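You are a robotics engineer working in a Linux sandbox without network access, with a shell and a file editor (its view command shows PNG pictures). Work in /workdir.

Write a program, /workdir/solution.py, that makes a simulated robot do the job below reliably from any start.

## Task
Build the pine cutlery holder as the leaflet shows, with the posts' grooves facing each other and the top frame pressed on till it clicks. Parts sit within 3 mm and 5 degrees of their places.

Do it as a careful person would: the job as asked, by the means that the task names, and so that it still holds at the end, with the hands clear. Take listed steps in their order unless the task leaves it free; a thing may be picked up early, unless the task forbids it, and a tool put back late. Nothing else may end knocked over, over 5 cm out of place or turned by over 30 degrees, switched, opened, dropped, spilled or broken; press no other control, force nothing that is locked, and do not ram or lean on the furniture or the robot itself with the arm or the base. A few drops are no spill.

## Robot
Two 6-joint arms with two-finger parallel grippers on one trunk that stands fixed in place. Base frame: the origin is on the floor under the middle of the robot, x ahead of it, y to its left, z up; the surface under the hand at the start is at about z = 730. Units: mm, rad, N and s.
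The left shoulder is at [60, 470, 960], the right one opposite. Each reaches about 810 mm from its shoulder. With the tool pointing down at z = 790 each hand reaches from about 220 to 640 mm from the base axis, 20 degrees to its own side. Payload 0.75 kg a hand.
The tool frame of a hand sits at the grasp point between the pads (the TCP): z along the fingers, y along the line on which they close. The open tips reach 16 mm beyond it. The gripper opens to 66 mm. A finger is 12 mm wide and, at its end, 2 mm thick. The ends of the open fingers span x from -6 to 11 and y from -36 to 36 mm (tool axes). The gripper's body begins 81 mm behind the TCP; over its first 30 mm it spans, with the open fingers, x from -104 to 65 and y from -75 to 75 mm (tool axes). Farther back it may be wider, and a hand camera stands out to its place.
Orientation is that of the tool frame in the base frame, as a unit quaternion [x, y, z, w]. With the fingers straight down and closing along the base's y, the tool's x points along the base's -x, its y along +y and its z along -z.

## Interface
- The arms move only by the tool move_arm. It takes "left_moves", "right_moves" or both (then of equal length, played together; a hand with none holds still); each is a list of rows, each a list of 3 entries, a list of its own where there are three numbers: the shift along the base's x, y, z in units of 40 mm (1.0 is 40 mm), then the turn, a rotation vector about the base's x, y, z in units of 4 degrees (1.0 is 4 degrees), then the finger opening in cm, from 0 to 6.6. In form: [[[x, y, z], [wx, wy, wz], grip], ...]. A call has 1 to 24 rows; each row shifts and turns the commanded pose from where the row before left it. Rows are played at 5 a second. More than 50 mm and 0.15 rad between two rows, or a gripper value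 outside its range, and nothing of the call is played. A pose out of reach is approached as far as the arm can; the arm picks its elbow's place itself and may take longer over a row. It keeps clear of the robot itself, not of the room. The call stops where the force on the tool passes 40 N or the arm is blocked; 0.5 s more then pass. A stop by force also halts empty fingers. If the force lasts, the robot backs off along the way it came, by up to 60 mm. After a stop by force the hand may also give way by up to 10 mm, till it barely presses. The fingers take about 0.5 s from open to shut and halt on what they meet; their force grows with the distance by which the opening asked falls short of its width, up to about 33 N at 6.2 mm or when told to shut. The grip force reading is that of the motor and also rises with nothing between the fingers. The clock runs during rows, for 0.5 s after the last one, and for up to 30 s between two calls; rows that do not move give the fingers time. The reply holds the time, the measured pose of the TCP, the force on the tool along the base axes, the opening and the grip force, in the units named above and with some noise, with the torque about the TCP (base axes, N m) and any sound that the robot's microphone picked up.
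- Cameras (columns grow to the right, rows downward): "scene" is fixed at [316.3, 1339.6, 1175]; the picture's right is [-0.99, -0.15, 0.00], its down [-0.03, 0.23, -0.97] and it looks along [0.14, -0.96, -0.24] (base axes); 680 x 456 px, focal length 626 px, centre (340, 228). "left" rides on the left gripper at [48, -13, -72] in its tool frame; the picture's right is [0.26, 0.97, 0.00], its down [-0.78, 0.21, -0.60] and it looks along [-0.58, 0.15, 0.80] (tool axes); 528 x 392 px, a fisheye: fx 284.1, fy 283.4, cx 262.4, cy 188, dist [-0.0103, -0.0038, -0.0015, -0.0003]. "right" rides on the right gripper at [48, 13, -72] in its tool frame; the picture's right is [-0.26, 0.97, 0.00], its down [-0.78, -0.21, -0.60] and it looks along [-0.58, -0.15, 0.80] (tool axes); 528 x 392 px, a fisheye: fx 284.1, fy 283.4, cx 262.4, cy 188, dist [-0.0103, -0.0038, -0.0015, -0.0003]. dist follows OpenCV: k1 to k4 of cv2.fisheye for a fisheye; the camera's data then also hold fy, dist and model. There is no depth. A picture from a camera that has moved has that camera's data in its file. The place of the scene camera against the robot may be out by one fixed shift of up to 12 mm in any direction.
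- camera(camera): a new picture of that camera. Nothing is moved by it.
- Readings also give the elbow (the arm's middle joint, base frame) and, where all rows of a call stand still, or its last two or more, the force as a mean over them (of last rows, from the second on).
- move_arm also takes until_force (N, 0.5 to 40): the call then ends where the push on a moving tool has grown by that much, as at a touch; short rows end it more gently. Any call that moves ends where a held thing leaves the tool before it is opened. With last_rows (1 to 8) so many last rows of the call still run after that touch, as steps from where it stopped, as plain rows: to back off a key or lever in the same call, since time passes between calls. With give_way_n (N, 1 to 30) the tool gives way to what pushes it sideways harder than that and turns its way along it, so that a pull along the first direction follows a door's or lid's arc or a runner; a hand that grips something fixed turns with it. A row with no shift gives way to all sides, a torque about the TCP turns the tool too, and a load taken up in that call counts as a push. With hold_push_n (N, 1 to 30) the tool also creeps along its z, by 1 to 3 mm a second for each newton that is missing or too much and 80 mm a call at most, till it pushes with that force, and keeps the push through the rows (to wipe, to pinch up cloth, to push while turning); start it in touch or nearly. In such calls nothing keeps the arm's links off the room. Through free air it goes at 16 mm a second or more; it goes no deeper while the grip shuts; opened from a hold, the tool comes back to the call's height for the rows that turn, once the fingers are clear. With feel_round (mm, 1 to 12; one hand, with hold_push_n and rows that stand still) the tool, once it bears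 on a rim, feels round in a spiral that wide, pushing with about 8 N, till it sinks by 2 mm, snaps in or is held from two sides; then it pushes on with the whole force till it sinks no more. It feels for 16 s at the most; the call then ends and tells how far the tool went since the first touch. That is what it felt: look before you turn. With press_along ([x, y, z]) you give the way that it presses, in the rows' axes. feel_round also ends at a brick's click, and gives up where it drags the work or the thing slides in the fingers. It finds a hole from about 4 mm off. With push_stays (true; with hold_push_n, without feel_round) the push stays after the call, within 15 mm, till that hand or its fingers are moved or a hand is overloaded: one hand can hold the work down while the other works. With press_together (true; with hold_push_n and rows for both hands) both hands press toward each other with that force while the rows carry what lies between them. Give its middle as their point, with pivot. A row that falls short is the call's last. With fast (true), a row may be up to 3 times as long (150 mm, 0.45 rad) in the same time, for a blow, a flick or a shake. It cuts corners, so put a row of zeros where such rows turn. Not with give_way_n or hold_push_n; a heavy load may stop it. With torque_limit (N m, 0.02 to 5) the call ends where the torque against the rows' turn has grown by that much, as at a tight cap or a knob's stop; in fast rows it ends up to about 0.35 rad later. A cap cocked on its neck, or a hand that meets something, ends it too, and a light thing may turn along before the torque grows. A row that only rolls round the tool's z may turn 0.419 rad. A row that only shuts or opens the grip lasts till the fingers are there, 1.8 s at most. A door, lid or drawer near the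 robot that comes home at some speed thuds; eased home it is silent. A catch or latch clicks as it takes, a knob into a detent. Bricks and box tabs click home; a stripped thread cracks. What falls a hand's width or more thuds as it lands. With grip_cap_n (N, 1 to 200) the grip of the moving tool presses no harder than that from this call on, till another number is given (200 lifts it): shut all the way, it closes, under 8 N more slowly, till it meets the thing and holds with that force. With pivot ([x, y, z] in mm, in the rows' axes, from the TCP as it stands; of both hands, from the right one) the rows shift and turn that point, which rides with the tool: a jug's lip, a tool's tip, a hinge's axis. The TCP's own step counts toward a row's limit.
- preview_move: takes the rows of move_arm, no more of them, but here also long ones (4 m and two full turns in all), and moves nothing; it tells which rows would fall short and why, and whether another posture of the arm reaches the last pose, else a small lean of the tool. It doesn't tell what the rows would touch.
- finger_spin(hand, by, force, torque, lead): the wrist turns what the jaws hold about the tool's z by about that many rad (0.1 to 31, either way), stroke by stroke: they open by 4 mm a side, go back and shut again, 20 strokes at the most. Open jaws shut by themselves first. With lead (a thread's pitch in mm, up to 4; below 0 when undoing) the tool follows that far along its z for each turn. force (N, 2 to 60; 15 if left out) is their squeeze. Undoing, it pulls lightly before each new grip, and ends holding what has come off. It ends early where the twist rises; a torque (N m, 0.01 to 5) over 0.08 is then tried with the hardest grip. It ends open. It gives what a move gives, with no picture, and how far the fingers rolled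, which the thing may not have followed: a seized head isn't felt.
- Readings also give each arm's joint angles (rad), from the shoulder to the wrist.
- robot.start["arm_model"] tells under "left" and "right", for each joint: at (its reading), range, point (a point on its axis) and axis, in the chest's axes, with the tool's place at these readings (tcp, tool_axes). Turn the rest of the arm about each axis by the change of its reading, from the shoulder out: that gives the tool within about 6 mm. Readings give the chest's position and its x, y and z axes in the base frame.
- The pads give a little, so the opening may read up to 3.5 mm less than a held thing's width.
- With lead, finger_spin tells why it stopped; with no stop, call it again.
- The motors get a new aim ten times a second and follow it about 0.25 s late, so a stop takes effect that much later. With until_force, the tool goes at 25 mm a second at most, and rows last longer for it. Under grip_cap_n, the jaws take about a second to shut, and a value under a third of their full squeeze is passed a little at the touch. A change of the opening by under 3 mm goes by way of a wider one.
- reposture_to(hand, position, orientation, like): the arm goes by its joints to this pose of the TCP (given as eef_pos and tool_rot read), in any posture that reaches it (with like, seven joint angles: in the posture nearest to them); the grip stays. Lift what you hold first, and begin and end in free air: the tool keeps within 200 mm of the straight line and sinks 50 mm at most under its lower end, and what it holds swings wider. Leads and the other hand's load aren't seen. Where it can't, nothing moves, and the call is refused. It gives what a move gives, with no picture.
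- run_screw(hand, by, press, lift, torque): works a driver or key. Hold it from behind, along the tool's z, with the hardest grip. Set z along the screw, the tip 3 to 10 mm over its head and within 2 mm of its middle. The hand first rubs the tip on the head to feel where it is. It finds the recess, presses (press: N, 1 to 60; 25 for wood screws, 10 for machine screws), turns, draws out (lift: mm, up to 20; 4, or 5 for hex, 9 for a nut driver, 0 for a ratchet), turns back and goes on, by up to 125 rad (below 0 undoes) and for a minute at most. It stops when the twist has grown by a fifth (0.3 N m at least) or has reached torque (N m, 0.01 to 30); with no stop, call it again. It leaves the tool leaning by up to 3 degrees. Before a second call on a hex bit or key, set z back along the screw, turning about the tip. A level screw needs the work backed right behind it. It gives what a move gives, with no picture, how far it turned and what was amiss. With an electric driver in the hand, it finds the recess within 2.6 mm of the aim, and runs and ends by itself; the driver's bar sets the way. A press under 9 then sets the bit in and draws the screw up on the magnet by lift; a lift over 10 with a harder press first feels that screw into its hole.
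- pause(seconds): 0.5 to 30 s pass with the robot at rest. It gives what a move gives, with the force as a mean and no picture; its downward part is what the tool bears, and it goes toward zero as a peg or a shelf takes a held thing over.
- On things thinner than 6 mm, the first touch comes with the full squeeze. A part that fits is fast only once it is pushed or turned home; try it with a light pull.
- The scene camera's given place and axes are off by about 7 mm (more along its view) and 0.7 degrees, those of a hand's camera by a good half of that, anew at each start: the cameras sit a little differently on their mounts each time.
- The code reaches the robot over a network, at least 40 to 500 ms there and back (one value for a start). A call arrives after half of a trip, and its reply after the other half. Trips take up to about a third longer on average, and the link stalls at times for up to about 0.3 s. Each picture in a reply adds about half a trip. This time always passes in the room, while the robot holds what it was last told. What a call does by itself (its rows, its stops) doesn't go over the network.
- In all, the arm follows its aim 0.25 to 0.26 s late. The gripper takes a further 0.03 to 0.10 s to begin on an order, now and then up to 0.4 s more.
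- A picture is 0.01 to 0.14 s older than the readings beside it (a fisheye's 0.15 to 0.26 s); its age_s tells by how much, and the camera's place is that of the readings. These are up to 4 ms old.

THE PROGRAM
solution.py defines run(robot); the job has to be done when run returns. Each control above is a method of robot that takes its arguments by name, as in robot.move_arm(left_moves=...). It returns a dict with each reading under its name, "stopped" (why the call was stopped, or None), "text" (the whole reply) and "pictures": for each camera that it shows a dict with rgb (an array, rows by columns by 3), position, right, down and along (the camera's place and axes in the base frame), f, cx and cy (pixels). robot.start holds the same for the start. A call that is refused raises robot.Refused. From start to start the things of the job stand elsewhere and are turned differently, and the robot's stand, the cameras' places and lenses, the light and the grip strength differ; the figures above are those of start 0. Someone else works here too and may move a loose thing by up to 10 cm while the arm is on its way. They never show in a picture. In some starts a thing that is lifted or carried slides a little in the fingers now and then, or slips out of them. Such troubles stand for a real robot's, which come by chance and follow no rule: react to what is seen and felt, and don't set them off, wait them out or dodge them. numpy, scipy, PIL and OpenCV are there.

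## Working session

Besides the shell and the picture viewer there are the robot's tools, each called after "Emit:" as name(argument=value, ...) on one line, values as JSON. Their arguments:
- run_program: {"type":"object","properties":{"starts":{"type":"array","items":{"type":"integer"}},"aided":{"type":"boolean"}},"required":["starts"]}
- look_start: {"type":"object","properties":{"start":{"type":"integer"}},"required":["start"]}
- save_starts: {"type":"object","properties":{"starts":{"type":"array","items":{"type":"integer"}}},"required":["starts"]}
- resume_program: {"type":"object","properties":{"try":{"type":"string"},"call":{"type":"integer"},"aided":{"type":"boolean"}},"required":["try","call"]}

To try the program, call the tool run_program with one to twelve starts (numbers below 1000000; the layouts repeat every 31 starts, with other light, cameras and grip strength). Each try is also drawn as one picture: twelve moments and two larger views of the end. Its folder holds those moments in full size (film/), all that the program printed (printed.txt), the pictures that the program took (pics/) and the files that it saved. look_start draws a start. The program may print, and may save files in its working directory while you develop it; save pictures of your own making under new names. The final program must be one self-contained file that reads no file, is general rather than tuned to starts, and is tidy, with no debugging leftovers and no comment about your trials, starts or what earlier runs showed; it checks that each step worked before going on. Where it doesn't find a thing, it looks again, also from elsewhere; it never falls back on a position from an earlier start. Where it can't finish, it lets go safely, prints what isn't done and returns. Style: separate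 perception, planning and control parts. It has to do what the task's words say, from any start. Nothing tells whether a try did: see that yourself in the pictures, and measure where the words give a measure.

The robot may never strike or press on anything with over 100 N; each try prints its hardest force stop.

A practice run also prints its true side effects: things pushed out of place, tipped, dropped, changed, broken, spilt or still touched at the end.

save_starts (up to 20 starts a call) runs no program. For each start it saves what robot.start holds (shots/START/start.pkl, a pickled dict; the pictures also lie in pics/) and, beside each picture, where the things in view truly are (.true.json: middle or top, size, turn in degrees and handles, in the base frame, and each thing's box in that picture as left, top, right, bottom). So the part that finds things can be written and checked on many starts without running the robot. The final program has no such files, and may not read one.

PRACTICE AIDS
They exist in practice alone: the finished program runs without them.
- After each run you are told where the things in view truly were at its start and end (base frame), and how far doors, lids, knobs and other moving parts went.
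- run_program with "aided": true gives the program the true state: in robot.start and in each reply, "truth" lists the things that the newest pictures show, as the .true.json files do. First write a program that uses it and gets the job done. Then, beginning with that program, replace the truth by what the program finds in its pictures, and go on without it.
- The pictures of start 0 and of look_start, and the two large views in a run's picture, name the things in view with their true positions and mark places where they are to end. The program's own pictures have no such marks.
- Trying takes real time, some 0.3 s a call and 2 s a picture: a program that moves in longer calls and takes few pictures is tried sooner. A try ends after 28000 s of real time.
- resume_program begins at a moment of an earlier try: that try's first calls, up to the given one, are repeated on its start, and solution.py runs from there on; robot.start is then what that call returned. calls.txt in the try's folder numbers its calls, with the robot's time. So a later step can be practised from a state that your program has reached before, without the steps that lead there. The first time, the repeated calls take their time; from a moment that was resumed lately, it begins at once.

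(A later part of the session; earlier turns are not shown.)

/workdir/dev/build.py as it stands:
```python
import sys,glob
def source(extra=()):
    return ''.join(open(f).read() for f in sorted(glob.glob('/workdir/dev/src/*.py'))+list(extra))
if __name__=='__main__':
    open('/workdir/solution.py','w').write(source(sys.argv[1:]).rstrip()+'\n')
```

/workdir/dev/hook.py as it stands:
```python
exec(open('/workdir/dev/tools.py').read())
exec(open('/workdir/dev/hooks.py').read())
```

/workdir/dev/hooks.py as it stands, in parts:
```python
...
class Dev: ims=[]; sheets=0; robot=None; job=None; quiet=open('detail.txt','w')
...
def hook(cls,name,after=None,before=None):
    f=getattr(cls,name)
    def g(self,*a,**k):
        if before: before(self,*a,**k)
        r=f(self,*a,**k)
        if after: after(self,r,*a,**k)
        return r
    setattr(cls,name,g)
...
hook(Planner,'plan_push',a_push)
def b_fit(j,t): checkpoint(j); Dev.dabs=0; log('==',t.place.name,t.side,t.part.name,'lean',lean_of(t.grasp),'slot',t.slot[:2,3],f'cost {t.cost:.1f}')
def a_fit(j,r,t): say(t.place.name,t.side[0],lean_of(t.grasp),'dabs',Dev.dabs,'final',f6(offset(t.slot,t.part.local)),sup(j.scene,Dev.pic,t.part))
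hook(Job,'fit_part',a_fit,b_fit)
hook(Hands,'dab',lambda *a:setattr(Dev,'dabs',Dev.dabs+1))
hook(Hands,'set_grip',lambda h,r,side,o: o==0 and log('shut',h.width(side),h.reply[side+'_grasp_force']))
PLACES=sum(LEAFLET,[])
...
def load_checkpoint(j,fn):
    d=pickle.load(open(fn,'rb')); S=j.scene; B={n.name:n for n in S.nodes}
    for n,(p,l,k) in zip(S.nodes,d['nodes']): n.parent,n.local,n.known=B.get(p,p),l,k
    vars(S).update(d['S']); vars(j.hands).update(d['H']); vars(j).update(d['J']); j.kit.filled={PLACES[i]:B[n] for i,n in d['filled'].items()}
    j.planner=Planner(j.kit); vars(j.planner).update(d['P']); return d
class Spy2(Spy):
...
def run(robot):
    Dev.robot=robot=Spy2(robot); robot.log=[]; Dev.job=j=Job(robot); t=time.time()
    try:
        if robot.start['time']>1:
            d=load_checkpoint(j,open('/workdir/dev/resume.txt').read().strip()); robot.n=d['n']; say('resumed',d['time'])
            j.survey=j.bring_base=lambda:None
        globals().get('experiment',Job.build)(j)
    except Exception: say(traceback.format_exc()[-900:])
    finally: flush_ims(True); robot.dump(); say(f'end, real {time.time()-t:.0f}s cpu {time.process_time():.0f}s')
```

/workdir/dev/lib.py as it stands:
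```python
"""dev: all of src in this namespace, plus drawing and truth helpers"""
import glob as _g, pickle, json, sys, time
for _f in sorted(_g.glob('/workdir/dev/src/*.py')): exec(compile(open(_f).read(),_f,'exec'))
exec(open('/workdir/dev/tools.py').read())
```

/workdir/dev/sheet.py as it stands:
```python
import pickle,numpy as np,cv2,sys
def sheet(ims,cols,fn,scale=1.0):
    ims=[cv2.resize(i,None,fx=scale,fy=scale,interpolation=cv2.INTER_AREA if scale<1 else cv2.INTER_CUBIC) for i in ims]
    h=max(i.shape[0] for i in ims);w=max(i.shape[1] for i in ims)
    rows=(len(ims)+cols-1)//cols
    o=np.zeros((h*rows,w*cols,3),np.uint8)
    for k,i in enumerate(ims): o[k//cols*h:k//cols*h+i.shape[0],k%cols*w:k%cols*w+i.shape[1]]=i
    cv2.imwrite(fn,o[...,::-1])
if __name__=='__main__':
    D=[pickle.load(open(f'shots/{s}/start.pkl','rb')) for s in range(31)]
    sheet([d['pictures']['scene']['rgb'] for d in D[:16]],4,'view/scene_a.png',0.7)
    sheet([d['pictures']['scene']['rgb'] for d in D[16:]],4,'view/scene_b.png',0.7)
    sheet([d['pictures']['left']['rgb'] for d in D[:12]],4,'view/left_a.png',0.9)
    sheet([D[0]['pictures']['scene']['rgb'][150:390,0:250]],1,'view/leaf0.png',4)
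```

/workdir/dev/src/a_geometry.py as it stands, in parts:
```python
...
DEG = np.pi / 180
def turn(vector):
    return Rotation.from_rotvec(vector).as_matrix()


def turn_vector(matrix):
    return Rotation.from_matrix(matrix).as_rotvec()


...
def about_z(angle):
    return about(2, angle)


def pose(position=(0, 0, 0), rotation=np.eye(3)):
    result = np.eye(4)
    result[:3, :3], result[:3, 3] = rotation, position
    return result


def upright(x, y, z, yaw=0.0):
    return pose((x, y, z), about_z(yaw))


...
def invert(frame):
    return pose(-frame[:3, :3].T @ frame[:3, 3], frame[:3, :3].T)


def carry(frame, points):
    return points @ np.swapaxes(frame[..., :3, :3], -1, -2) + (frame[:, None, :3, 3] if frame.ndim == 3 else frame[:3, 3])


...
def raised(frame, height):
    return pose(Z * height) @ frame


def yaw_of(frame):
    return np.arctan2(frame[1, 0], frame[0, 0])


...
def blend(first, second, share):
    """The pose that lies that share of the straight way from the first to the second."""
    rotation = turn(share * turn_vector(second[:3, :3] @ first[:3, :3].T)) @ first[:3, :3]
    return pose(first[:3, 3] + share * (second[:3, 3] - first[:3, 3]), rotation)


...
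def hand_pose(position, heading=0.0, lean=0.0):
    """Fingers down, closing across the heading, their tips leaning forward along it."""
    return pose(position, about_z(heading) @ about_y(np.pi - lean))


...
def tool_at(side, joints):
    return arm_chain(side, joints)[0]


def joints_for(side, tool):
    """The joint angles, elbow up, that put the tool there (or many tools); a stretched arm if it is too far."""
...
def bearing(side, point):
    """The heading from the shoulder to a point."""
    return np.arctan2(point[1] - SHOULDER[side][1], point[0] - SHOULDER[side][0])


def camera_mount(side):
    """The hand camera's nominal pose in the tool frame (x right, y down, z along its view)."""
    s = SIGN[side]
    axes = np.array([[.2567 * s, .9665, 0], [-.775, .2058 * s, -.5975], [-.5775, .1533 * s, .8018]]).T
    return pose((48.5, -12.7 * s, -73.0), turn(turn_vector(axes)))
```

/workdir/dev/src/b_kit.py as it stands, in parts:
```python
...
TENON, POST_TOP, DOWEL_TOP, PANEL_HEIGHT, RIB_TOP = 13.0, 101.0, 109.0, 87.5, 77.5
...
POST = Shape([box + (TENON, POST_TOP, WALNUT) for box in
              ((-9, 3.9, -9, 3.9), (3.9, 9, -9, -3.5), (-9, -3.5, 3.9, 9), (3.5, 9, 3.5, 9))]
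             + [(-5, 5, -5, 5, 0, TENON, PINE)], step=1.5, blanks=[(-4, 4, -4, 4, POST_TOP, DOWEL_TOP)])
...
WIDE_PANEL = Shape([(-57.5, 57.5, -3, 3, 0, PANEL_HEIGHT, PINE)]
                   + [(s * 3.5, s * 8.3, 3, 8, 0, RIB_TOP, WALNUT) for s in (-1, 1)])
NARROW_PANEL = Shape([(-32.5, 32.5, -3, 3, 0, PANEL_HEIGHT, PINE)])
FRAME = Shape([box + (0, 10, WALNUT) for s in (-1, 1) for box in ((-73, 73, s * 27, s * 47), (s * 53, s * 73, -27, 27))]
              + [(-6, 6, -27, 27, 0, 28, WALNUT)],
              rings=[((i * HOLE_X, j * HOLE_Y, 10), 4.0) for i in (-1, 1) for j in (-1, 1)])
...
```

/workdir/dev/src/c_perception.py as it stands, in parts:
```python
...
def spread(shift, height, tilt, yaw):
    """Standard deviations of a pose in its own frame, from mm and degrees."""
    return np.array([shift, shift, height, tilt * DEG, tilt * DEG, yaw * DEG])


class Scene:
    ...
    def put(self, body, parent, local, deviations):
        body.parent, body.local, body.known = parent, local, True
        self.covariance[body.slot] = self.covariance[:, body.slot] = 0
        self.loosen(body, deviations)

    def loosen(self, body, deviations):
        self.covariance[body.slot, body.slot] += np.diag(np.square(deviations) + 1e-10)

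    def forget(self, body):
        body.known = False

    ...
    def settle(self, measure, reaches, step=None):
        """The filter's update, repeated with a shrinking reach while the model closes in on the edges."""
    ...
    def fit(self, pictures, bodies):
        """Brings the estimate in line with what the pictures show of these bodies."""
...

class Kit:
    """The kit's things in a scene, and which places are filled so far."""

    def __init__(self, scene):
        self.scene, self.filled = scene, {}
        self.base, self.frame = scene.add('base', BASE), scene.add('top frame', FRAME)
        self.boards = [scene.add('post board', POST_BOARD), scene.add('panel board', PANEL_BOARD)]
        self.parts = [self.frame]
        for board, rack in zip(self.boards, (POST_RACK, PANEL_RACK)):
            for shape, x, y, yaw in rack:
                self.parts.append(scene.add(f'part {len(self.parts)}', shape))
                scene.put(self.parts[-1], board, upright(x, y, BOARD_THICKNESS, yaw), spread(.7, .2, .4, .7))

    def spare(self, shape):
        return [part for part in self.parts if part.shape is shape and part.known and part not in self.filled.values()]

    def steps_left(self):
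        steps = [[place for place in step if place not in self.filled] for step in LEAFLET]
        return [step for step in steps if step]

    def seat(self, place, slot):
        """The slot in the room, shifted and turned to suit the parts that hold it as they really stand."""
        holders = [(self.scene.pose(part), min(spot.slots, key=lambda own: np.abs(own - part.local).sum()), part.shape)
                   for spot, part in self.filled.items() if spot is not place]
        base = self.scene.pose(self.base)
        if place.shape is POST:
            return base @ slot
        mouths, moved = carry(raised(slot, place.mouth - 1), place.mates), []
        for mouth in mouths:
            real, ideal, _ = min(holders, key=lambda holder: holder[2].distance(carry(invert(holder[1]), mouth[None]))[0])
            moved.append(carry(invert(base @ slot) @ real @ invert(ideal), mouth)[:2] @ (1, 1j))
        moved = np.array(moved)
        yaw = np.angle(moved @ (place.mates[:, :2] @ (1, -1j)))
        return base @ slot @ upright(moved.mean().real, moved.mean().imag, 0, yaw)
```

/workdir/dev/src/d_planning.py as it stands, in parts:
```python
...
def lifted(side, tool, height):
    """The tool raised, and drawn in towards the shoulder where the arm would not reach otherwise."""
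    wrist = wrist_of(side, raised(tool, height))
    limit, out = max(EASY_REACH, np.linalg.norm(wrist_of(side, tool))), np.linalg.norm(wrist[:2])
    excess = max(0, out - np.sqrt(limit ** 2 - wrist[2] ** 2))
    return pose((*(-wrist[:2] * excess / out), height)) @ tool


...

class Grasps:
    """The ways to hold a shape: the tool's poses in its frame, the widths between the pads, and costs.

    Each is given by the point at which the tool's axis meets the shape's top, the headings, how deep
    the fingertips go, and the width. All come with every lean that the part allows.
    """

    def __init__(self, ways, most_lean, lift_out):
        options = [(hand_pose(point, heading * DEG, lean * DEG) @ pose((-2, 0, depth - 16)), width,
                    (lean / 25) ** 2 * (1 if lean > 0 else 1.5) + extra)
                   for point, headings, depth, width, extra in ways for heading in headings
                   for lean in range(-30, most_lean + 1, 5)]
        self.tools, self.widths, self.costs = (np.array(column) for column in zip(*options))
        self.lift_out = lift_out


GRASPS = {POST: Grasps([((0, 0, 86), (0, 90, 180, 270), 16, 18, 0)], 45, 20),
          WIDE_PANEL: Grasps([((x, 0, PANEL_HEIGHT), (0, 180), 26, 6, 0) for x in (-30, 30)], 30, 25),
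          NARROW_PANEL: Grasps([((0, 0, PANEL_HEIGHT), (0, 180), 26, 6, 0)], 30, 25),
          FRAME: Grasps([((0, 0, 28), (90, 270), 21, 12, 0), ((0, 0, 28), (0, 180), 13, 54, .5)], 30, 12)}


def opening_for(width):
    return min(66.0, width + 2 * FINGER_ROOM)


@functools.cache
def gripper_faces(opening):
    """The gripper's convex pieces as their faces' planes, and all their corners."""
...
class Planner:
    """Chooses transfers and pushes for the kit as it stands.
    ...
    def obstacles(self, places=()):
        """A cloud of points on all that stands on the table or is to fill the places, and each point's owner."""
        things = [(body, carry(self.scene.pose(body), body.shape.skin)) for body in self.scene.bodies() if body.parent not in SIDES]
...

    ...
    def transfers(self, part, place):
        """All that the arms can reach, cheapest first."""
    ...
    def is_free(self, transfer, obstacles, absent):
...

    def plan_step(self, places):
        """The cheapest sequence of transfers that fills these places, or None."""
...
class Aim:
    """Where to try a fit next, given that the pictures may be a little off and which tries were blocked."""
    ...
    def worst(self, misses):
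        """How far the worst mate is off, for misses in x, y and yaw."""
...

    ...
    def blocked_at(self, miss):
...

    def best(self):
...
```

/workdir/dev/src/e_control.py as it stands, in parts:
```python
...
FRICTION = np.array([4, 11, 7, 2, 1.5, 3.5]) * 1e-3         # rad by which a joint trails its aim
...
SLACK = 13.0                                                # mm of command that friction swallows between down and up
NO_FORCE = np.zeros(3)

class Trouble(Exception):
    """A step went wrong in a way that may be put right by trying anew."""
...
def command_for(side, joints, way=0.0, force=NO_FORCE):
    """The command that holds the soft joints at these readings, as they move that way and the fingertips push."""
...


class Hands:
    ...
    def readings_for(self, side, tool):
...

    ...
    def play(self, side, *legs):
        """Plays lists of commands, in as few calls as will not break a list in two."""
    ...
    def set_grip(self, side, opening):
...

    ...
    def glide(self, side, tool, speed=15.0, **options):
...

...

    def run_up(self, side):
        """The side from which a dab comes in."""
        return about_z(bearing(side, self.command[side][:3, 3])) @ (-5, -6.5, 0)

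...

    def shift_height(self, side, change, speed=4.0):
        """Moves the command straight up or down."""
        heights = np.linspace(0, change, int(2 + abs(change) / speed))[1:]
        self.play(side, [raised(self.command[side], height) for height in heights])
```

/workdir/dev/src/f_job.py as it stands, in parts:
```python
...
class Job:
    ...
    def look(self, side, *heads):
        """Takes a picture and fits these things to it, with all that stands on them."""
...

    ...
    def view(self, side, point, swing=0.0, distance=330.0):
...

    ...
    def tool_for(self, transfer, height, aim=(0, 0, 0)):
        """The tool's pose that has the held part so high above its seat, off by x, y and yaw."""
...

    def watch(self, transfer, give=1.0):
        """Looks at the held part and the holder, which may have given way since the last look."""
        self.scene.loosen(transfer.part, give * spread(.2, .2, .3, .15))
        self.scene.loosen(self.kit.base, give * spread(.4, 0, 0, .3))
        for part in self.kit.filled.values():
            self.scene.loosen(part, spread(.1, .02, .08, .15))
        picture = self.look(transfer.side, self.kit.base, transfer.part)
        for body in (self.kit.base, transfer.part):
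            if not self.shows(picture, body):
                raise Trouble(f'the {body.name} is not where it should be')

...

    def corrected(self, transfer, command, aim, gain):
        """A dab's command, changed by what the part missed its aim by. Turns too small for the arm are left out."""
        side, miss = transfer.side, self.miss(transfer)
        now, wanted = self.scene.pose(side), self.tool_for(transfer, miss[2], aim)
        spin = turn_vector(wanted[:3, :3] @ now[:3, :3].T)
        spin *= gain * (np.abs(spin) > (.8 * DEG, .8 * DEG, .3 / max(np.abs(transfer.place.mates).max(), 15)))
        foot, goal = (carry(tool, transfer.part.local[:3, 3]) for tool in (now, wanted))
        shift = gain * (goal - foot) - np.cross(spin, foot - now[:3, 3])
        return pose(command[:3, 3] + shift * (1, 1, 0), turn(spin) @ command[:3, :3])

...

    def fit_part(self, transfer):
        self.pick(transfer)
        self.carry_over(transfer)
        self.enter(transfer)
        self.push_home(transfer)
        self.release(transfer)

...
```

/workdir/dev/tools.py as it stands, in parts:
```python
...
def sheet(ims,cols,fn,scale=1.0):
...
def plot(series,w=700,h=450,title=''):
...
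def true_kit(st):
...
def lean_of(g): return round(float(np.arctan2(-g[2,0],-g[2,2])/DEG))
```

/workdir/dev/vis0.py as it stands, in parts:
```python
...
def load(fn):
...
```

```bash
cd /workdir && cat > dev/t24.py <<'EOF'
from lib import *
ims=[]
for st in(0,1):
    rec=pickle.load(open(f'runs/016_start{st}/rec.pkl','rb'))
    a=np.array([r[0][5]*4 for r in rec]); b=np.array([-r[1][1]*40 for r in rec])
    ya=np.unwrap([yaw_of(r[2]['left'][2]) for r in rec])/DEG; q6=np.array([r[2]['left'][1][5] for r in rec])/DEG
    y=-np.array([r[2]['right'][0][1] for r in rec]); x=np.array([r[2]['right'][0][0] for r in rec]); z=np.array([r[2]['right'][0][2] for r in rec])
    ea=ya-np.cumsum(a); eb=y-np.cumsum(b); ea-=np.median(ea); eb-=np.median(eb)
    if st==0:
        for s in np.unique(a): print('yaw',s,ea[a==s].round(2))
        for s in np.unique(b): print('y',s,eb[b==s].round(1))
    else:
        print(' '.join(f'{u:.2f}>{v:.2f}' for u,v in zip(a[1:70],np.diff(ya)))); print(' '.join(f'{u:.2f}>{v:.1f}' for u,v in zip(b[1:70],np.diff(y))))
    k=np.arange(len(a)); ims+=[plot([list(zip(k,ea))],title='yaw err'),plot([list(zip(k,eb)),list(zip(k,x-x[0])),list(zip(k,z-z[0]))],title='y err,x,z')]
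sheet(ims,2,'view/a.png',.9)
EOF
python dev/t24.py
```

```text
yaw 0.3 [-0.16  0.16  0.12  0.07  0.12  0.33  0.23  0.26  0.1  -0.12 -0.05 -0.07  0.28 -0.33  0.03 -0.11 -0.19]
yaw 0.552 [ 0.14  0.02  0.05  0.35 -0.05  0.21 -0.11  0.29  0.19  0.31  0.03  0.18 -0.07 -0.16  0.33  0.02 -0.   -0.15 -0.26 -0.04 -0.34 -0.17 -0.13 -0.3  -0.32 -0.14 -0.21 -0.18 -0.56 -0.49]
yaw 0.7 [-0.13 -0.09  0.09  0.    0.14 -0.22 -0.13  0.11  0.16 -0.12 -0.12  0.15 -0.34]
yaw 1.0 [-0.22  0.02 -0.13  0.19  0.15 -0.08  0.1  -0.1   0.05 -0.06  0.31  0.22 -0.02 -0.51 -0.67 -0.53]
yaw 2.0 [-0.1   0.05 -0.05  0.17  0.08  0.14  0.26 -0.04  0.4   0.    0.4   0.12  0.18  0.21 -0.17 -0.22 -0.39 -0.25]
yaw 5.0 [ 0.1   0.11  0.2   0.32  0.03 -0.06  0.16  0.2   0.04  0.05 -0.01 -0.24 -0.18 -0.5  -0.38 -0.49]
y 0.48 [-1.4 -0.7 -0.4 -0.3  0.4  0.   0.4 -0.6  0.3  0.7  0.7  0.9 -0.3 -0.8 -0.3]
y 1.08 [-1.  -0.5 -0.   0.8 -0.6 -0.1  0.2  0.7 -0.5  0.2 -0.4  0.2  0.5  0.4  0.6 -0.5 -0.3 -0.1  0.2  0.2  0.5  0.9 -0.1 -0.8 -1.5 -0.4]
y 1.4000000000000001 [-0.4 -0.   0.1 -0.2  0.8  0.1  1.   0.2 -0.1  0.9 -1.5 -0.9 -1.2]
y 2.0 [-1.2 -1.1  0.  -0.4 -0.5 -0.1  0.1  0.3  0.4 -0.5 -0.1  0.  -0.1  0.9  0.8 -0.7]
y 4.0 [-1.3 -0.  -0.  -0.1  0.4  0.7  0.7  0.5  0.2 -0.1 -0.5 -0.8 -1.  -1.5  0.1]
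y 8.0 [-0.2  1.   0.1  1.2  0.9  0.7  0.7  0.7  0.6  0.7  1.4  0.6  1.5  0.5  0.  -0.3 -0.4 -0.4 -0.   0.2  0.1 -0.8 -0.1 -0.1  0. ]
0.40>0.16 0.10>0.00 0.52>0.67 0.20>0.00 0.52>0.67 0.20>0.00 0.20>0.67 0.40>0.00 0.10>-0.00 0.52>0.48 0.52>0.76 0.52>0.67 0.30>0.00 0.10>0.00 0.10>0.73 0.52>0.10 0.20>0.25 0.52>0.67 0.30>-0.00 0.10>0.00 0.10>0.00 0.30>0.83 0.10>0.00 0.40>-0.00 0.10>0.67 0.20>0.00 0.52>0.83 0.40>-0.00 0.20>0.26 0.30>0.10 0.20>0.67 0.30>0.16 0.30>0.26 0.20>-0.00 0.40>0.77 0.30>0.16 0.40>0.00 0.52>0.77 0.20>0.16 0.30>0.51 0.40>0.36 0.20>0.16 0.52>0.92 0.20>0.00 0.30>0.26 0.40>0.36 0.52>0.51 0.10>0.05 0.30>0.36 0.10>0.00 0.40>0.36 0.52>0.77 0.30>0.00 0.20>0.31 0.30>0.36 0.20>0.15 0.40>0.21 0.52>0.67 0.20>0.26 0.40>0.26 0.52>0.87 0.52>0.41 0.20>0.36 0.30>0.00 0.52>0.98 0.30>0.00 0.40>0.41 0.52>0.21 0.52>0.87
1.04>0.1 0.20>0.3 1.04>1.1 0.40>0.1 0.60>1.3 1.04>1.1 0.60>0.0 0.60>0.8 0.20>0.1 0.80>0.6 0.60>0.8 0.40>0.3 0.80>0.4 0.40>0.9 0.60>0.4 0.20>0.3 0.60>0.6 0.40>0.4 0.40>0.6 0.80>0.3 0.40>1.1 0.60>0.1 1.04>1.2 1.04>1.2 0.80>0.1 0.60>1.2 0.40>0.0 0.20>0.1 1.04>1.1 0.60>0.1 0.20>0.1 0.80>1.2 0.80>1.7 0.80>0.1 1.04>1.0 0.20>0.1 0.60>0.3 0.60>1.4 0.20>0.1 0.80>0.3 1.04>1.2 0.60>0.4 0.40>0.3 1.04>1.5 0.60>0.2 0.60>0.4 0.80>1.3 0.20>0.1 1.04>1.1 0.80>0.1 0.80>1.2 0.20>0.1 1.04>1.0 0.20>0.1 0.20>0.9 1.04>0.1 1.04>1.3 1.04>1.3 0.60>0.1 0.40>1.3 0.20>0.1 0.80>0.1 0.80>1.2 1.04>1.7 0.40>0.1 0.40>0.1 0.80>0.3 1.04>1.1 1.04>1.5
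```

View /workdir/view/a.png

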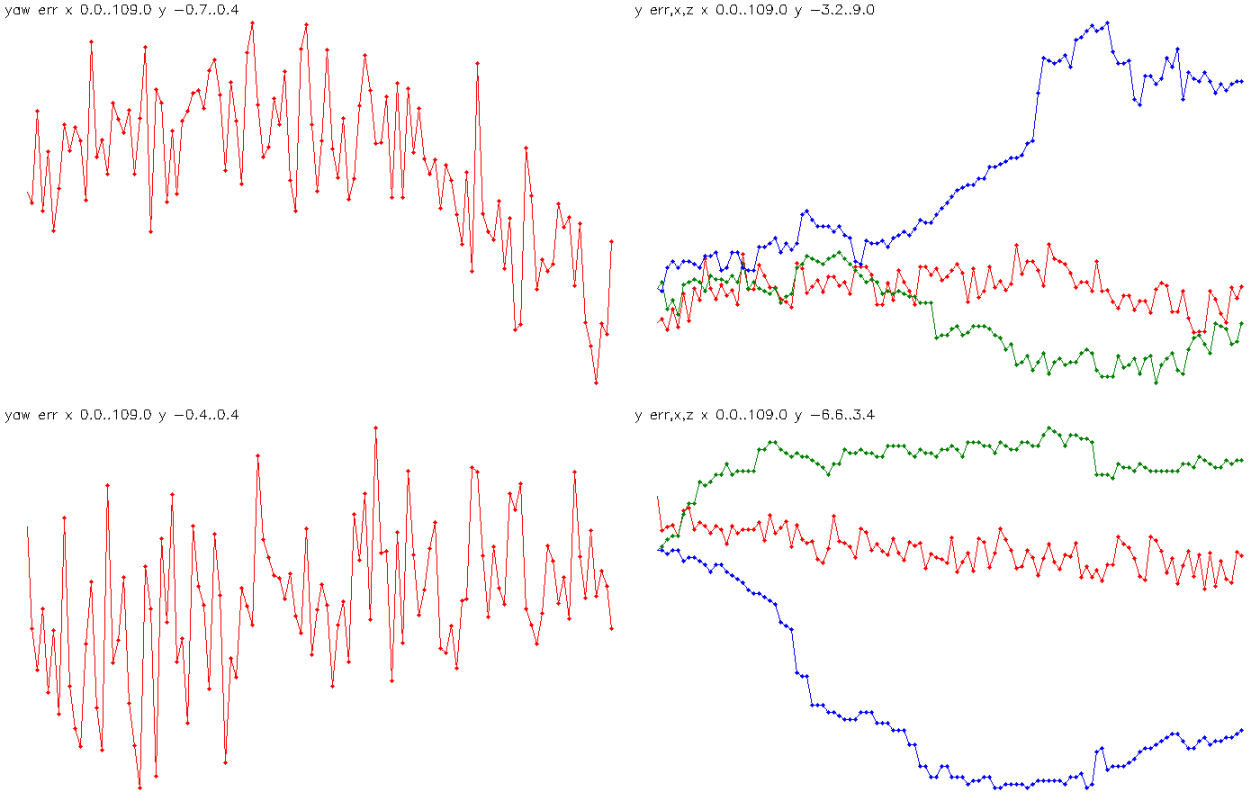

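```bash
cd /workdir && cat dev/zoom.py; P=runs/015_start20/pics; python dev/zoom.py view/a.png 3 5 .6 $P/126_left.png:200,160,320,280 $P/126_left.png:410,160,528,280 $P/154_left.png:200,60,320,180 $P/154_left.png:150,130,270,250 $P/167_left.png:190,20,310,140  $P/167_left.png:290,80,410,200
```

```text
import sys,cv2,numpy as np
sys.path.insert(0,'dev')
from sheet import sheet
# zoom.py out cols scale gamma  file:x0,y0,x1,y1 ...
ims=[];sc=float(sys.argv[3]);g=float(sys.argv[4])
for a in sys.argv[5:]:
    f,b=a.split(':'); x0,y0,x1,y1=map(int,b.split(','))
    i=cv2.imread(f)[...,::-1][y0:y1,x0:x1]
    i=(255*(i/255.)**g).astype(np.uint8)
    i=cv2.resize(i,None,fx=sc,fy=sc,interpolation=cv2.INTER_CUBIC)
    for x in range((x0+19)//20*20,x1,20): cv2.putText(i,str(x),(int((x-x0+.5)*sc),10),0,0.35,(0,255,255),1); cv2.line(i,(int((x-x0+.5)*sc),0),(int((x-x0+.5)*sc),6),(0,255,255))
    for y in range((y0+19)//20*20,y1,20): cv2.putText(i,str(y),(8,int((y-y0+.5)*sc)+4),0,0.35,(0,255,255),1); cv2.line(i,(0,int((y-y0+.5)*sc)),(6,int((y-y0+.5)*sc)),(0,255,255))
    ims.append(i)
sheet(ims,int(sys.argv[2]),'view/'+sys.argv[1]+'.png')
```

View /workdir/view/a.png

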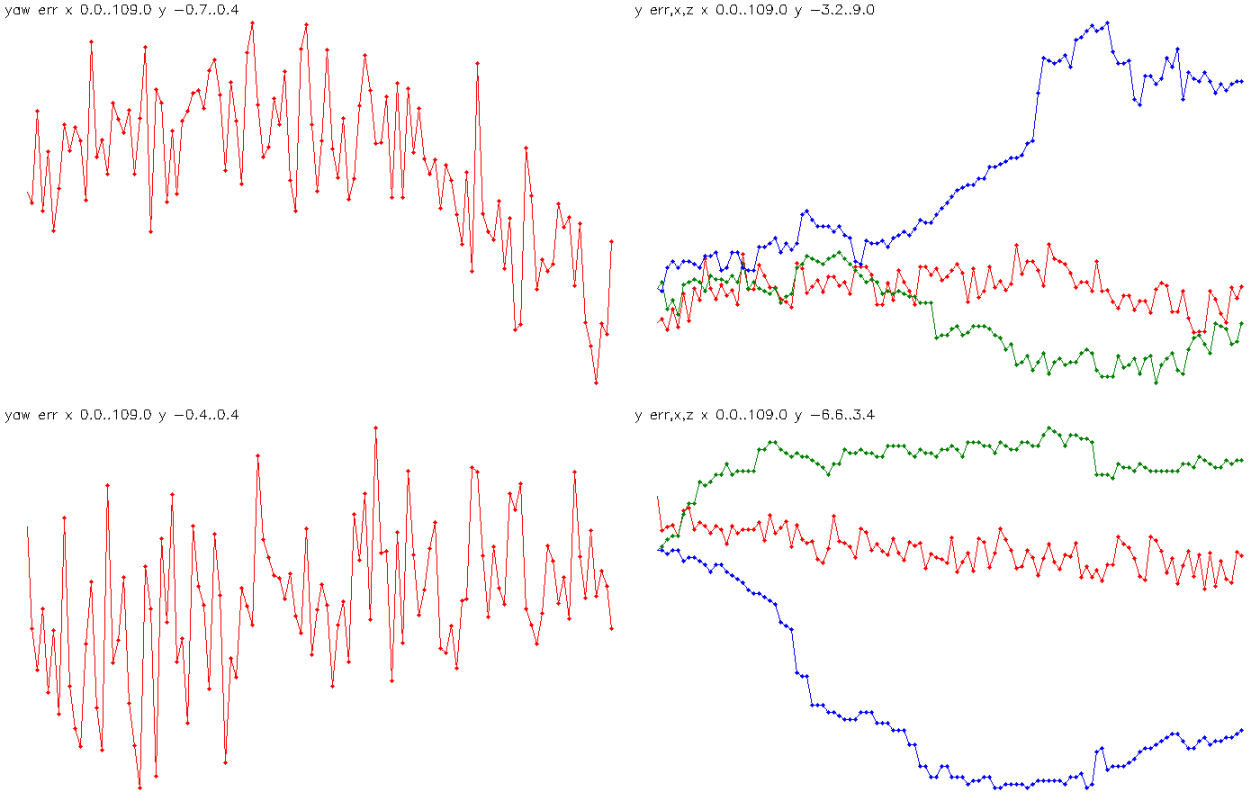

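```bash
cd /workdir && P=runs/015_start20/pics; python dev/zoom.py a 3 4.5 .6 $P/145_left.png:200,140,320,260 $P/145_left.png:408,160,528,280 $P/154_left.png:200,60,320,180 $P/154_left.png:408,100,528,220 $P/172_left.png:220,10,340,130  $P/172_left.png:290,80,410,200
```

```text
(no output)
```

View /workdir/view/a.png

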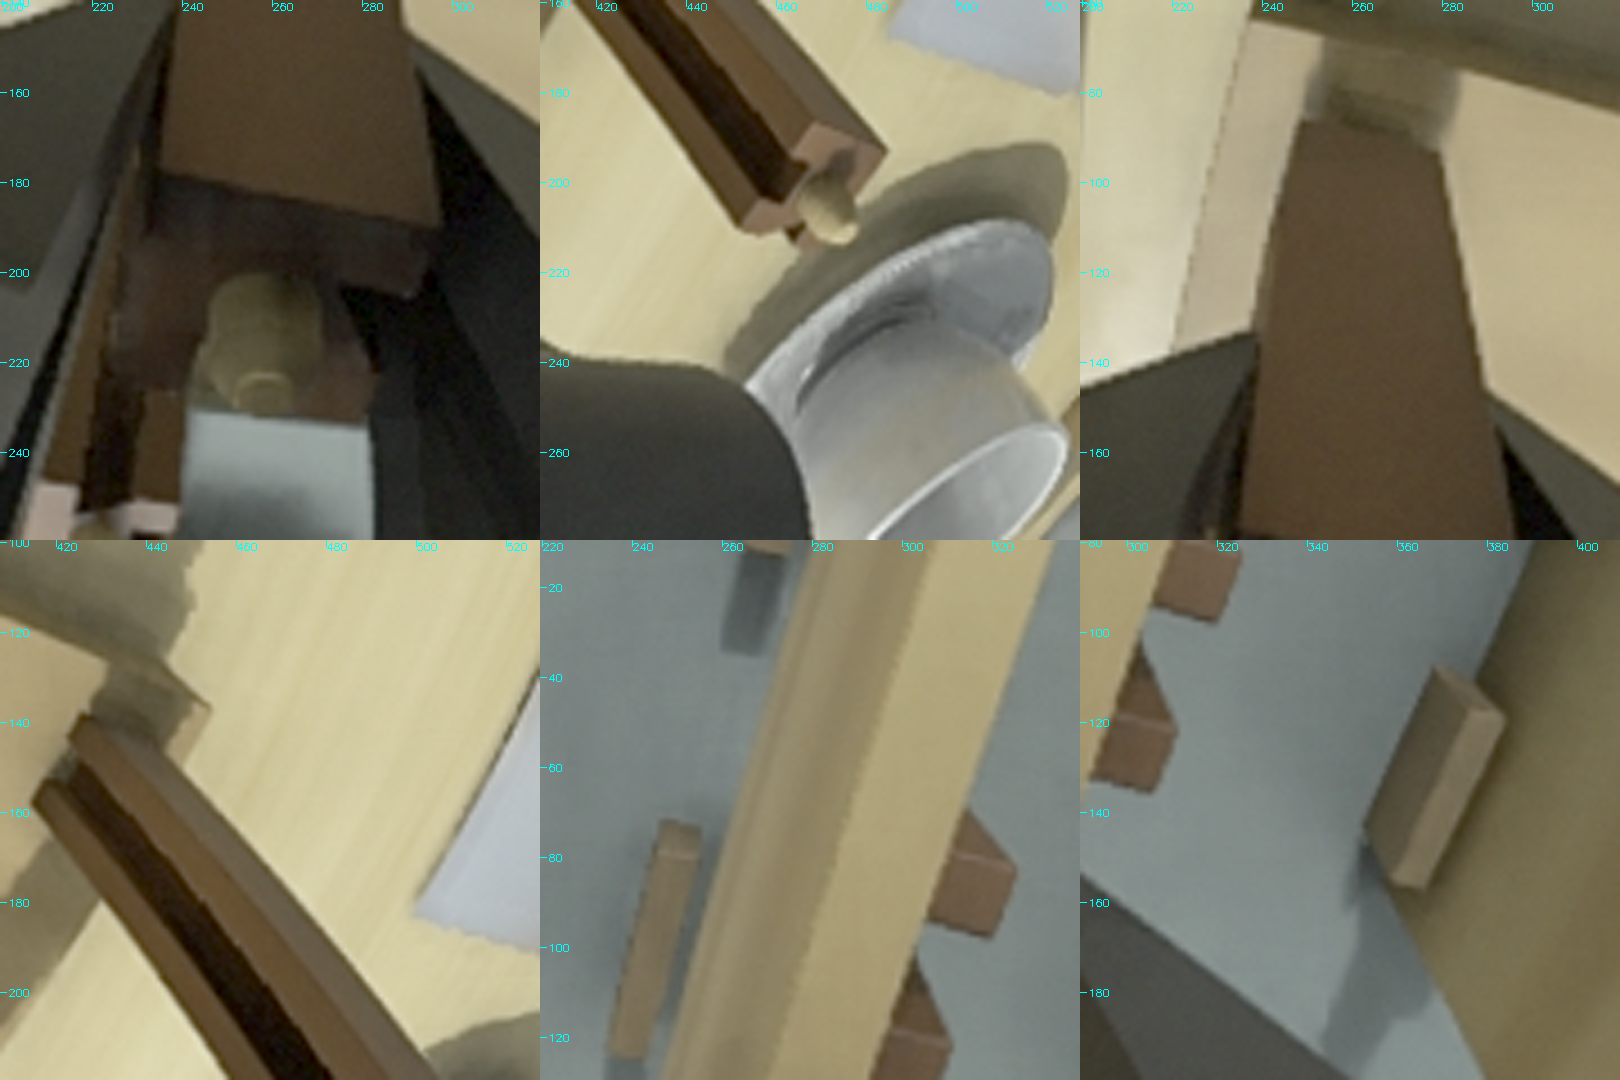

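```bash
cd /workdir && python - <<'EOF'
import re
def sub(fn,a,b):
    s=open(fn).read(); assert s.count(a)==1,(fn,a,s.count(a)); open(fn,'w').write(s.replace(a,b))
def between(fn,a,b,new):
    s=open(fn).read(); i=s.index(a); j=s.index(b,i) if b else len(s); open(fn,'w').write(s[:i]+new+s[j:])
open('dev/ed.py','w').write('''def sub(fn,a,b):
    fn='/workdir/dev/'+fn; s=open(fn).read(); assert s.count(a)==1,(fn,a,s.count(a)); open(fn,'w').write(s.replace(a,b))
def between(fn,a,b,new):
    fn='/workdir/dev/'+fn; s=open(fn).read(); assert s.count(a)==1,(fn,a,s.count(a)); i=s.index(a); j=s.index(b,i) if b else len(s); open(fn,'w').write(s[:i]+new+s[j:])
A,B,C,D,E,F,H='src/a_geometry.py','src/b_kit.py','src/c_perception.py','src/d_planning.py','src/e_control.py','src/f_job.py','hooks.py'
''')
EOF
cd dev && python - <<'EOF'
from ed import *
between(D,'class Grasps:','def opening_for','''class Grasps:
    """The ways to hold a shape: the tool's poses in its frame, the widths between the pads, and costs.

    Each is given by the point at which the tool's axis meets the shape's top, the headings, how deep
    the fingertips go, and the width. All come with every lean that the part allows. A panel's grasp
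    costs more if the hand's camera has neither of its lower corners in view.
    """

    def __init__(self, ways, most_lean, lift_out, corner=0.0):
        options = [(hand_pose(point, heading * DEG, lean * DEG) @ pose((-2, 0, depth - 16)), width,
                    (lean / 25) ** 2 * (1 if lean > 0 else 1.5) + extra)
                   for point, headings, depth, width, extra in ways for heading in headings
                   for lean in range(-30, most_lean + 1, 5)]
        self.tools, self.widths, self.costs = (np.array(column) for column in zip(*options))
        self.lift_out = lift_out
        if corner:
            rays = np.array([carry(invert(tool), np.outer((-1, 1), corner * X)) for tool in self.tools]) - camera_mount('left')[:3, 3]
            angles = np.sort(np.arctan2(-rays[..., 0], rays[..., 2]), axis=1) / DEG
            self.costs += np.minimum(np.maximum(0, np.abs(angles - 12) - 6) / 6 + (0, .4), 1).min(1)


GRASPS = {POST: Grasps([((0, 0, 86), (0, 90, 180, 270), 16, 18, 0)], 45, 20),
          WIDE_PANEL: Grasps([((x, 0, PANEL_HEIGHT), (0, 180), 26, 6, abs(x) / 200) for x in (-37, -27, 27, 37)], 30, 25, 57.5),
          NARROW_PANEL: Grasps([((x, 0, PANEL_HEIGHT), (0, 180), 26, 6, abs(x) / 200) for x in (-11, 0, 11)], 30, 25, 32.5),
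          FRAME: Grasps([((0, 0, 28), (90, 270), 21, 12, 0), ((0, 0, 28), (0, 180), 13, 54, .5)], 30, 12)}


''')
between(E,'    def run_up(self, side):','    def shift_height','''    def approach(self, side, target):
        """The commands by which a dab comes to its target: aside, above, there."""
        top = raised(target, DAB_LIFT + SLACK)
        run_up = about_z(bearing(side, target[:3, 3])) @ (-6, -8, 0)
        return pose(top[:3, 3] + run_up, about_z(1.2 * DEG) @ top[:3, :3]), top, target

    def dab_command(self, side, tool):
        """The command with which a dab should end at this pose."""
        joints, lead = self.readings_for(side, tool), np.zeros(6)
        for step in np.diff(joints_for(side, np.array(2 * self.approach(side, tool_at(side, joints)))), axis=0):
            lead = np.clip(lead + step, -FRICTION, FRICTION)
        return command_for(side, joints, lead / FRICTION)

    def dab(self, side, target):
        """Goes up, swings out and in again, and comes straight down to a command.

        Friction then acts alike each time, so that the miss of one dab corrects the next.
        """
        aside, top, _ = self.approach(side, target)
        up = raised(self.command[side], top[2, 3] - self.command[side][2, 3])
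        self.play(side, [up, up, aside, aside, top, top] + [blend(top, target, share) for share in (.3, .6, .8, .93, 1)])

''')
sub(E,"NO_FORCE = np.zeros(3)","DAB_LIFT = 11.0\nNO_FORCE = np.zeros(3)")
between(F,'    def corrected(self','    def fit_part','''    def corrected(self, transfer, command, goal, gain):
        """A dab's command, changed by what the part missed its goal by. Tilts too small for the arm are left out."""
        now = self.scene.pose(transfer.side)
        spin = turn_vector(goal[:3, :3] @ now[:3, :3].T)
        spin *= gain * (np.abs(spin) > (.7 * DEG, .7 * DEG, 0))
        foot, wanted = (carry(tool, transfer.part.local[:3, 3]) for tool in (now, goal))
        shift = gain * (wanted - foot) - np.cross(spin, foot - now[:3, 3])
        return pose(command[:3, 3] + shift, turn(spin) @ command[:3, :3])

    def line_up(self, transfer, command, aim, height):
        """Dabs in the air till the part hangs closely enough at its aim. Returns the command for the next dab."""
        for attempt in range(8):
            self.hands.dab(transfer.side, command)
            self.watch(transfer)
            miss, wanted = self.miss(transfer), aim.best()
            error = aim.worst(miss[[0, 1, 5]] - wanted)
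            gain = np.clip(max(error, abs(miss[2] - height) / 2) / 2, .4, 1)
            command = self.corrected(transfer, command, self.tool_for(transfer, height, wanted), gain)
            if error < .35 + .08 * attempt and miss[2] < height + 3:
                break
        return command

    def enter(self, transfer):
        """Lines the part up over the mouth of its fit and lowers it gently, anew till it goes in."""
        side, place, hands, aim = transfer.side, transfer.place, self.hands, Aim(transfer.place)
        command = hands.dab_command(side, self.tool_for(transfer, place.hover))
        for _ in range(12):
            command = self.line_up(transfer, command, aim, place.mouth + 2)
            miss = self.miss(transfer)
            hands.shift_height(side, -np.clip(miss[2] - place.mouth, 0, 5) - 4, 2.5)
            self.watch(transfer)
            if self.miss(transfer)[2] < place.mouth - 1:
                hands.shift_height(side, -4, 2)
                self.watch(transfer)
                if self.miss(transfer)[2] < place.mouth - 4:
                    return
            aim.blocked_at(miss[[0, 1, 5]])
        raise Trouble(f'the {place.name} did not go in')

    def push_home(self, transfer):
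        side, lag = transfer.side, 0.0
        while lag < 4:
            height = self.miss(transfer)[2]
            step = min(22, height + 7 - lag)
            self.hands.shift_height(side, -step)
            lag += step - (height - self.miss(transfer)[2])
            self.watch(transfer, give=2)
        self.hands.shift_height(side, lag + SLACK / 2, 8)

    def release(self, transfer):
        side, part = transfer.side, transfer.part
        self.hands.set_grip(side, opening_for(transfer.width))
        self.kit.settle(transfer.place, transfer.slot, part)
        self.hands.glide(side, lifted(side, self.scene.pose(side), 55), 10, learn=0)
        self.look(side, self.kit.base)

''')
sub(F,"""        for part in self.kit.filled.values():
            self.scene.loosen(part, spread(.1, .02, .08, .15))
""","""        self.kit.rattle()
""")
sub(C,'''    def seat(self, place, slot):''','''    def settle(self, place, slot, part):
        """Takes a part to be in its slot, anywhere within the play of its fit."""
        self.filled[place], self.slots[part] = part, slot
        self.scene.put(part, self.base, slot, PLAY[part.shape])

    def rattle(self, share=.25):
        """Lets the fitted parts shift within their play."""
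        for part in self.filled.values():
            self.scene.relax(part, self.slots[part], PLAY[part.shape], share)

    def seat(self, place, slot):''')
sub(C,"self.scene, self.filled = scene, {}","self.scene, self.filled, self.slots = scene, {}, {}")
sub(C,'''        holders = [(self.scene.pose(part), min(spot.slots, key=lambda own: np.abs(own - part.local).sum()), part.shape)
                   for spot, part in self.filled.items() if spot is not place]
''','''        holders = [(self.scene.pose(part), self.slots[part], part.shape) for part in self.filled.values()]
''')
sub(C,'''    def forget(self, body):''','''    def relax(self, body, home, deviations, share):
        """Forgets a share of what is known of a body's pose beyond that it is near its home."""
        kept = np.sqrt(1 - share)
        body.local = blend(home, body.local, kept)
        self.covariance[body.slot] *= kept
        self.covariance[:, body.slot] *= kept
        self.loosen(body, deviations * np.sqrt(share))

    def forget(self, body):''')
sub(C,'''

class Kit:''','''
PLAY = {POST: spread(.5, .3, .3, 1.5), WIDE_PANEL: spread(.6, .3, .3, .4), NARROW_PANEL: spread(.6, .3, .3, .6), FRAME: spread(1, 2, 1, .6)}


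class Kit:''')
sub(H,"j.kit.filled={PLACES[i]:B[n] for i,n in d['filled'].items()}","""j.kit.filled={PLACES[i]:B[n] for i,n in d['filled'].items()}
    for p,b in j.kit.filled.items(): j.kit.settle(p,min(p.slots,key=lambda own:np.abs(own-b.local)[:3,:3].sum()),b)""")
sub(H,"hook(Hands,'dab',lambda *a:setattr(Dev,'dabs',Dev.dabs+1))","hook(Hands,'dab',lambda *a:setattr(Dev,'dabs',Dev.dabs+1))\nhook(Job,'line_up',lambda *a:setattr(Dev,'tries',Dev.tries+1))")
sub(H,"Dev.dabs=0;","Dev.dabs=Dev.tries=0;")
sub(H,"'dabs',Dev.dabs,","'dabs',Dev.dabs,'tries',Dev.tries,")
sub(H,"'lean',lean_of(t.grasp),","'lean',lean_of(t.grasp),'at',t.grasp[:3,3].round(),")
EOF
cd .. && echo /workdir/runs/015_start20/cp133.pkl > dev/resume.txt && sed -n '128,140p' runs/015_start20/calls.txt | cut -c1-150; python dev/build.py dev/hook.py; python dev/t21.py 0 20 0 5
```

```text
128 227.1 s move_arm
129 227.3 s camera
130 228.7 s move_arm
131 229.8 s move_arm
132 232.3 s move_arm
133 232.5 s camera
134 233.8 s move_arm
135 239.3 s move_arm
136 241.2 s move_arm
137 242.9 s move_arm
138 243.0 s camera
139 246.2 s move_arm
140 246.3 s camera
20   2.3 l10 l10 -> [249.  27.] -9 cost 0.5 crowd 0.0 (2s) | l0,l0,l0,l0 l0,l0 r0,r0 r0 r0 (0.1s)
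 0  29.3 l10 l-10 l10 l0 l10 -> [378.  30.] -86 cost 4.5 crowd 0.0 (5s) | l15,l5,l0,l0 l0,l0 NONE r-15 r15 (0.2s)
 5  32.8 r20 r10 r10 r0 r10 -> [379. -86.] -89 cost 7.3 crowd 0.0 (5s) | l15,l5,r35,r15 l25,l10 r0,r-5 r-5 r0 (0.1s)
```

Emit:
resume_program(try="runs/015_start20", call=132)

```text
start 20: the program ran to its end; ended at 232 s after 0 calls; force stops 0; side effects: none; picture: runs/017_start20/film.png
truly, at the start (base frame, mm): pine base middle [365.0, 34.0, 740.0], turned 172.0 degrees; corner post middle [283.0, 457.0, 793.0], turned -18.0 degrees; corner post middle [263.0, 395.0, 793.0], turned -108.0 degrees; corner post middle [243.0, 332.0, 793.0], turned 162.0 degrees; corner post middle [222.0, 269.0, 793.0], turned -18.0 degrees; wide panel middle [331.0, 337.0, 782.0], turned 72.0 degrees; wide panel middle [412.0, 311.0, 782.0], turned 72.0 degrees; narrow panel middle [223.0, -128.0, 782.0], turned -91.0 degrees; narrow panel middle [308.0, -130.0, 782.0], turned -91.0 degrees; narrow panel middle [393.0, -131.0, 782.0], turned -91.0 degrees; top frame middle [275.0, -299.0, 752.0], turned 166.0 degrees; post board middle [333.0, 336.0, 743.0], turned -108.0 degrees; panel board middle [307.0, -205.0, 743.0], turned -91.0 degrees; silver sachet middle [537.0, 98.0, 733.0]; cutlery holder leaflet middle [708.0, 269.0, 863.0], turned -89.0 degrees; cup middle [564.0, -67.0, 767.0], turned -86.0 degrees
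truly, at the end (base frame, mm): pine base middle [281.0, 51.0, 740.0], turned 174.0 degrees; corner post middle [223.0, 95.0, 791.0], turned -96.0 degrees; corner post middle [347.0, 81.0, 791.0], turned 173.0 degrees; corner post middle [339.0, 8.0, 791.0], turned 83.0 degrees; corner post middle [216.0, 21.0, 791.0], turned -6.0 degrees; wide panel middle [331.0, 337.0, 782.0], turned 72.0 degrees; wide panel middle [412.0, 311.0, 782.0], turned 72.0 degrees; narrow panel middle [223.0, -128.0, 782.0], turned -91.0 degrees; narrow panel middle [308.0, -130.0, 782.0], turned -91.0 degrees; narrow panel middle [393.0, -131.0, 782.0], turned -91.0 degrees; top frame middle [275.0, -299.0, 752.0], turned 166.0 degrees; post board middle [333.0, 336.0, 743.0], turned -108.0 degrees; panel board middle [307.0, -205.0, 743.0], turned -91.0 degrees; silver sachet middle [537.0, 98.0, 733.0]; cup middle [564.0, -67.0, 767.0], turned -86.0 degrees; saucer middle [563.0, -50.0, 741.0], turned -90.0 degrees
truly, parts that move: kettle switch turns from 0 (shut) to 14 (open) degrees: 0 at the start, 0 to 0 on the way, 0 at the end; kettle lid turns from 0 (shut) to 82 (open) degrees: -0 at the start, -0 to -0 on the way, -0 at the end
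[133 t232] resumed 232.3
[133 t232] Traceback (most recent call last):
  File "<string>", line 67, in run
  File "solution.py", line 1483, in build
    self.fit_part(self.planner.plan_step(self.kit.steps_left()[0])[0])
    ~~~~~~~~~~~~~^^^^^^^^^^^^^^^^^^^^^^^^^^^^^^^^^^^^^^^^^^^^^^^^^^^^^
  File "<string>", line 13, in g
  File "<string>", line 35, in b_fit
  File "<string>", line 44, in checkpoint
AttributeError: Can't get local object 'run.<locals>.<lambda>'

[133 t232] end, real 0s cpu 0s
```

```bash
cd /workdir/dev && python - <<'EOF'
from ed import *
sub(H,"j.survey=j.bring_base=lambda:None","Job.survey=Job.bring_base=lambda j:None")
EOF
cd .. && python dev/build.py dev/hook.py; cat > dev/t25.py <<'EOF'
from lib import *
S,K=true_kit(0); K.base.local=upright(378,30,730,-86*DEG); P=Planner(K)
for places in K.steps_left()[:2]:
    for x in P.plan_step(places): K.settle(x.place,x.slot,x.part)
places=K.steps_left()[0]; ob=P.obstacles(places)
for part in K.spare(NARROW_PANEL):
    for pl in places:
        ts=P.transfers(part,pl); print(part.name,pl.slots[0][:2,3],len(ts))
        for t in ts[:4]:
            P.is_free(t,ob,set()); print('   ',t.side,lean_of(t.grasp),t.grasp[:3,3].round(),round(t.cost,1),[getattr(b,'name',b) for b in t.blockers])
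EOF
python dev/t25.py
```

```text
part 7 [-62.   0.] 10
    left 30 [-4.  0. 80.] 2.3 ['part 6', 'part 4']
    left 30 [-4.  0. 80.] 2.5 ['part 6', 'part 4']
    left -30 [-8. -0. 78.] 2.8 ['part 6']
    left -30 [-8. -0. 78.] 2.9 ['part 6']
part 7 [62.  0.] 115
    right 0 [ 9.  0. 78.] 0.1 []
    right 5 [ 8.  0. 78.] 0.2 []
    right 0 [-2.  0. 78.] 0.2 []
    right -5 [-1.  0. 77.] 0.2 []
part 8 [-62.   0.] 0
part 8 [62.  0.] 108
    right 0 [ 9.  0. 78.] 0.1 []
    right 5 [ 8.  0. 78.] 0.2 []
    right 0 [-2.  0. 78.] 0.2 []
    right -5 [-1.  0. 77.] 0.3 []
part 9 [-62.   0.] 0
part 9 [62.  0.] 47
    right 5 [ 8.  0. 78.] 0.6 []
    right -10 [11.  0. 77.] 0.8 []
    right 10 [ 7.  0. 78.] 0.9 []
    right -10 [ 0.  0. 77.] 0.9 []
```

Emit:
resume_program(try="runs/015_start20", call=132)

```text
start 20: the program ran to its end; ended at 344 s after 70 calls; force stops 0; side effects: ch long0 is still touched; picture: runs/018_start20/film.png
truly, at the start (base frame, mm): pine base middle [365.0, 34.0, 740.0], turned 172.0 degrees; corner post middle [283.0, 457.0, 793.0], turned -18.0 degrees; corner post middle [263.0, 395.0, 793.0], turned -108.0 degrees; corner post middle [243.0, 332.0, 793.0], turned 162.0 degrees; corner post middle [222.0, 269.0, 793.0], turned -18.0 degrees; wide panel middle [331.0, 337.0, 782.0], turned 72.0 degrees; wide panel middle [412.0, 311.0, 782.0], turned 72.0 degrees; narrow panel middle [223.0, -128.0, 782.0], turned -91.0 degrees; narrow panel middle [308.0, -130.0, 782.0], turned -91.0 degrees; narrow panel middle [393.0, -131.0, 782.0], turned -91.0 degrees; top frame middle [275.0, -299.0, 752.0], turned 166.0 degrees; post board middle [333.0, 336.0, 743.0], turned -108.0 degrees; panel board middle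 [307.0, -205.0, 743.0], turned -91.0 degrees; silver sachet middle [537.0, 98.0, 733.0]; cutlery holder leaflet middle [708.0, 269.0, 863.0], turned -89.0 degrees; cup middle [564.0, -67.0, 767.0], turned -86.0 degrees
truly, at the end (base frame, mm): pine base middle [281.0, 52.0, 740.0], turned 174.0 degrees; corner post middle [221.0, 95.0, 792.0], turned -96.0 degrees; corner post middle [347.0, 82.0, 791.0], turned 174.0 degrees; corner post middle [338.0, 9.0, 792.0], turned 84.0 degrees; corner post middle [215.0, 22.0, 791.0], turned -6.0 degrees; wide panel middle [278.0, 86.0, 878.0], turned 175.0 degrees; wide panel middle [276.0, 18.0, 794.0], turned -6.0 degrees; narrow panel middle [223.0, -128.0, 782.0], turned -91.0 degrees; narrow panel middle [308.0, -130.0, 782.0], turned -91.0 degrees; narrow panel middle [393.0, -131.0, 782.0], turned -91.0 degrees; top frame middle [275.0, -299.0, 752.0], turned 166.0 degrees; post board middle [333.0, 336.0, 743.0], turned -108.0 degrees; silver sachet middle [537.0, 98.0, 733.0]; panel board middle [307.0, -205.0, 743.0], turned -91.0 degrees; cup middle [564.0, -67.0, 767.0], turned -86.0 degrees; saucer middle [563.0, -50.0, 741.0], turned -90.0 degrees
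[133 t232] resumed 232.3
[172 t289] wide panel l 0 dabs 2 tries 1 final 0.07 0.26 0.06 -0.17 0.05 -0.04 part 6:70/0.86/0.95
[203 t343] Traceback (most recent call last):
  File "<string>", line 67, in run
  File "solution.py", line 1483, in build
    self.fit_part(self.planner.plan_step(self.kit.steps_left()[0])[0])
    ~~~~~~~~~~~~~^^^^^^^^^^^^^^^^^^^^^^^^^^^^^^^^^^^^^^^^^^^^^^^^^^^^^
  File "<string>", line 14, in g
  File "solution.py", line 1475, in fit_part
    self.enter(transfer)
    ~~~~~~~~~~^^^^^^^^^^
  File "solution.py", line 1443, in enter
    command = self.line_up(transfer, command, aim, place.mouth + 2)
  File "<string>", line 14, in g
  File "solution.py", line 1429, in line_up
    self.watch(transfer)
    ~~~~~~~~~~^^^^^^^^^^
  File "<string>", line 14, in g
  File "solution.py", line 1406, in watch
    raise Trouble(f'the {body.name} is not where it should be')
<run_path>.Trouble: the part 5 is not where it should be

[203 t343] end, real 119s cpu 7s
```

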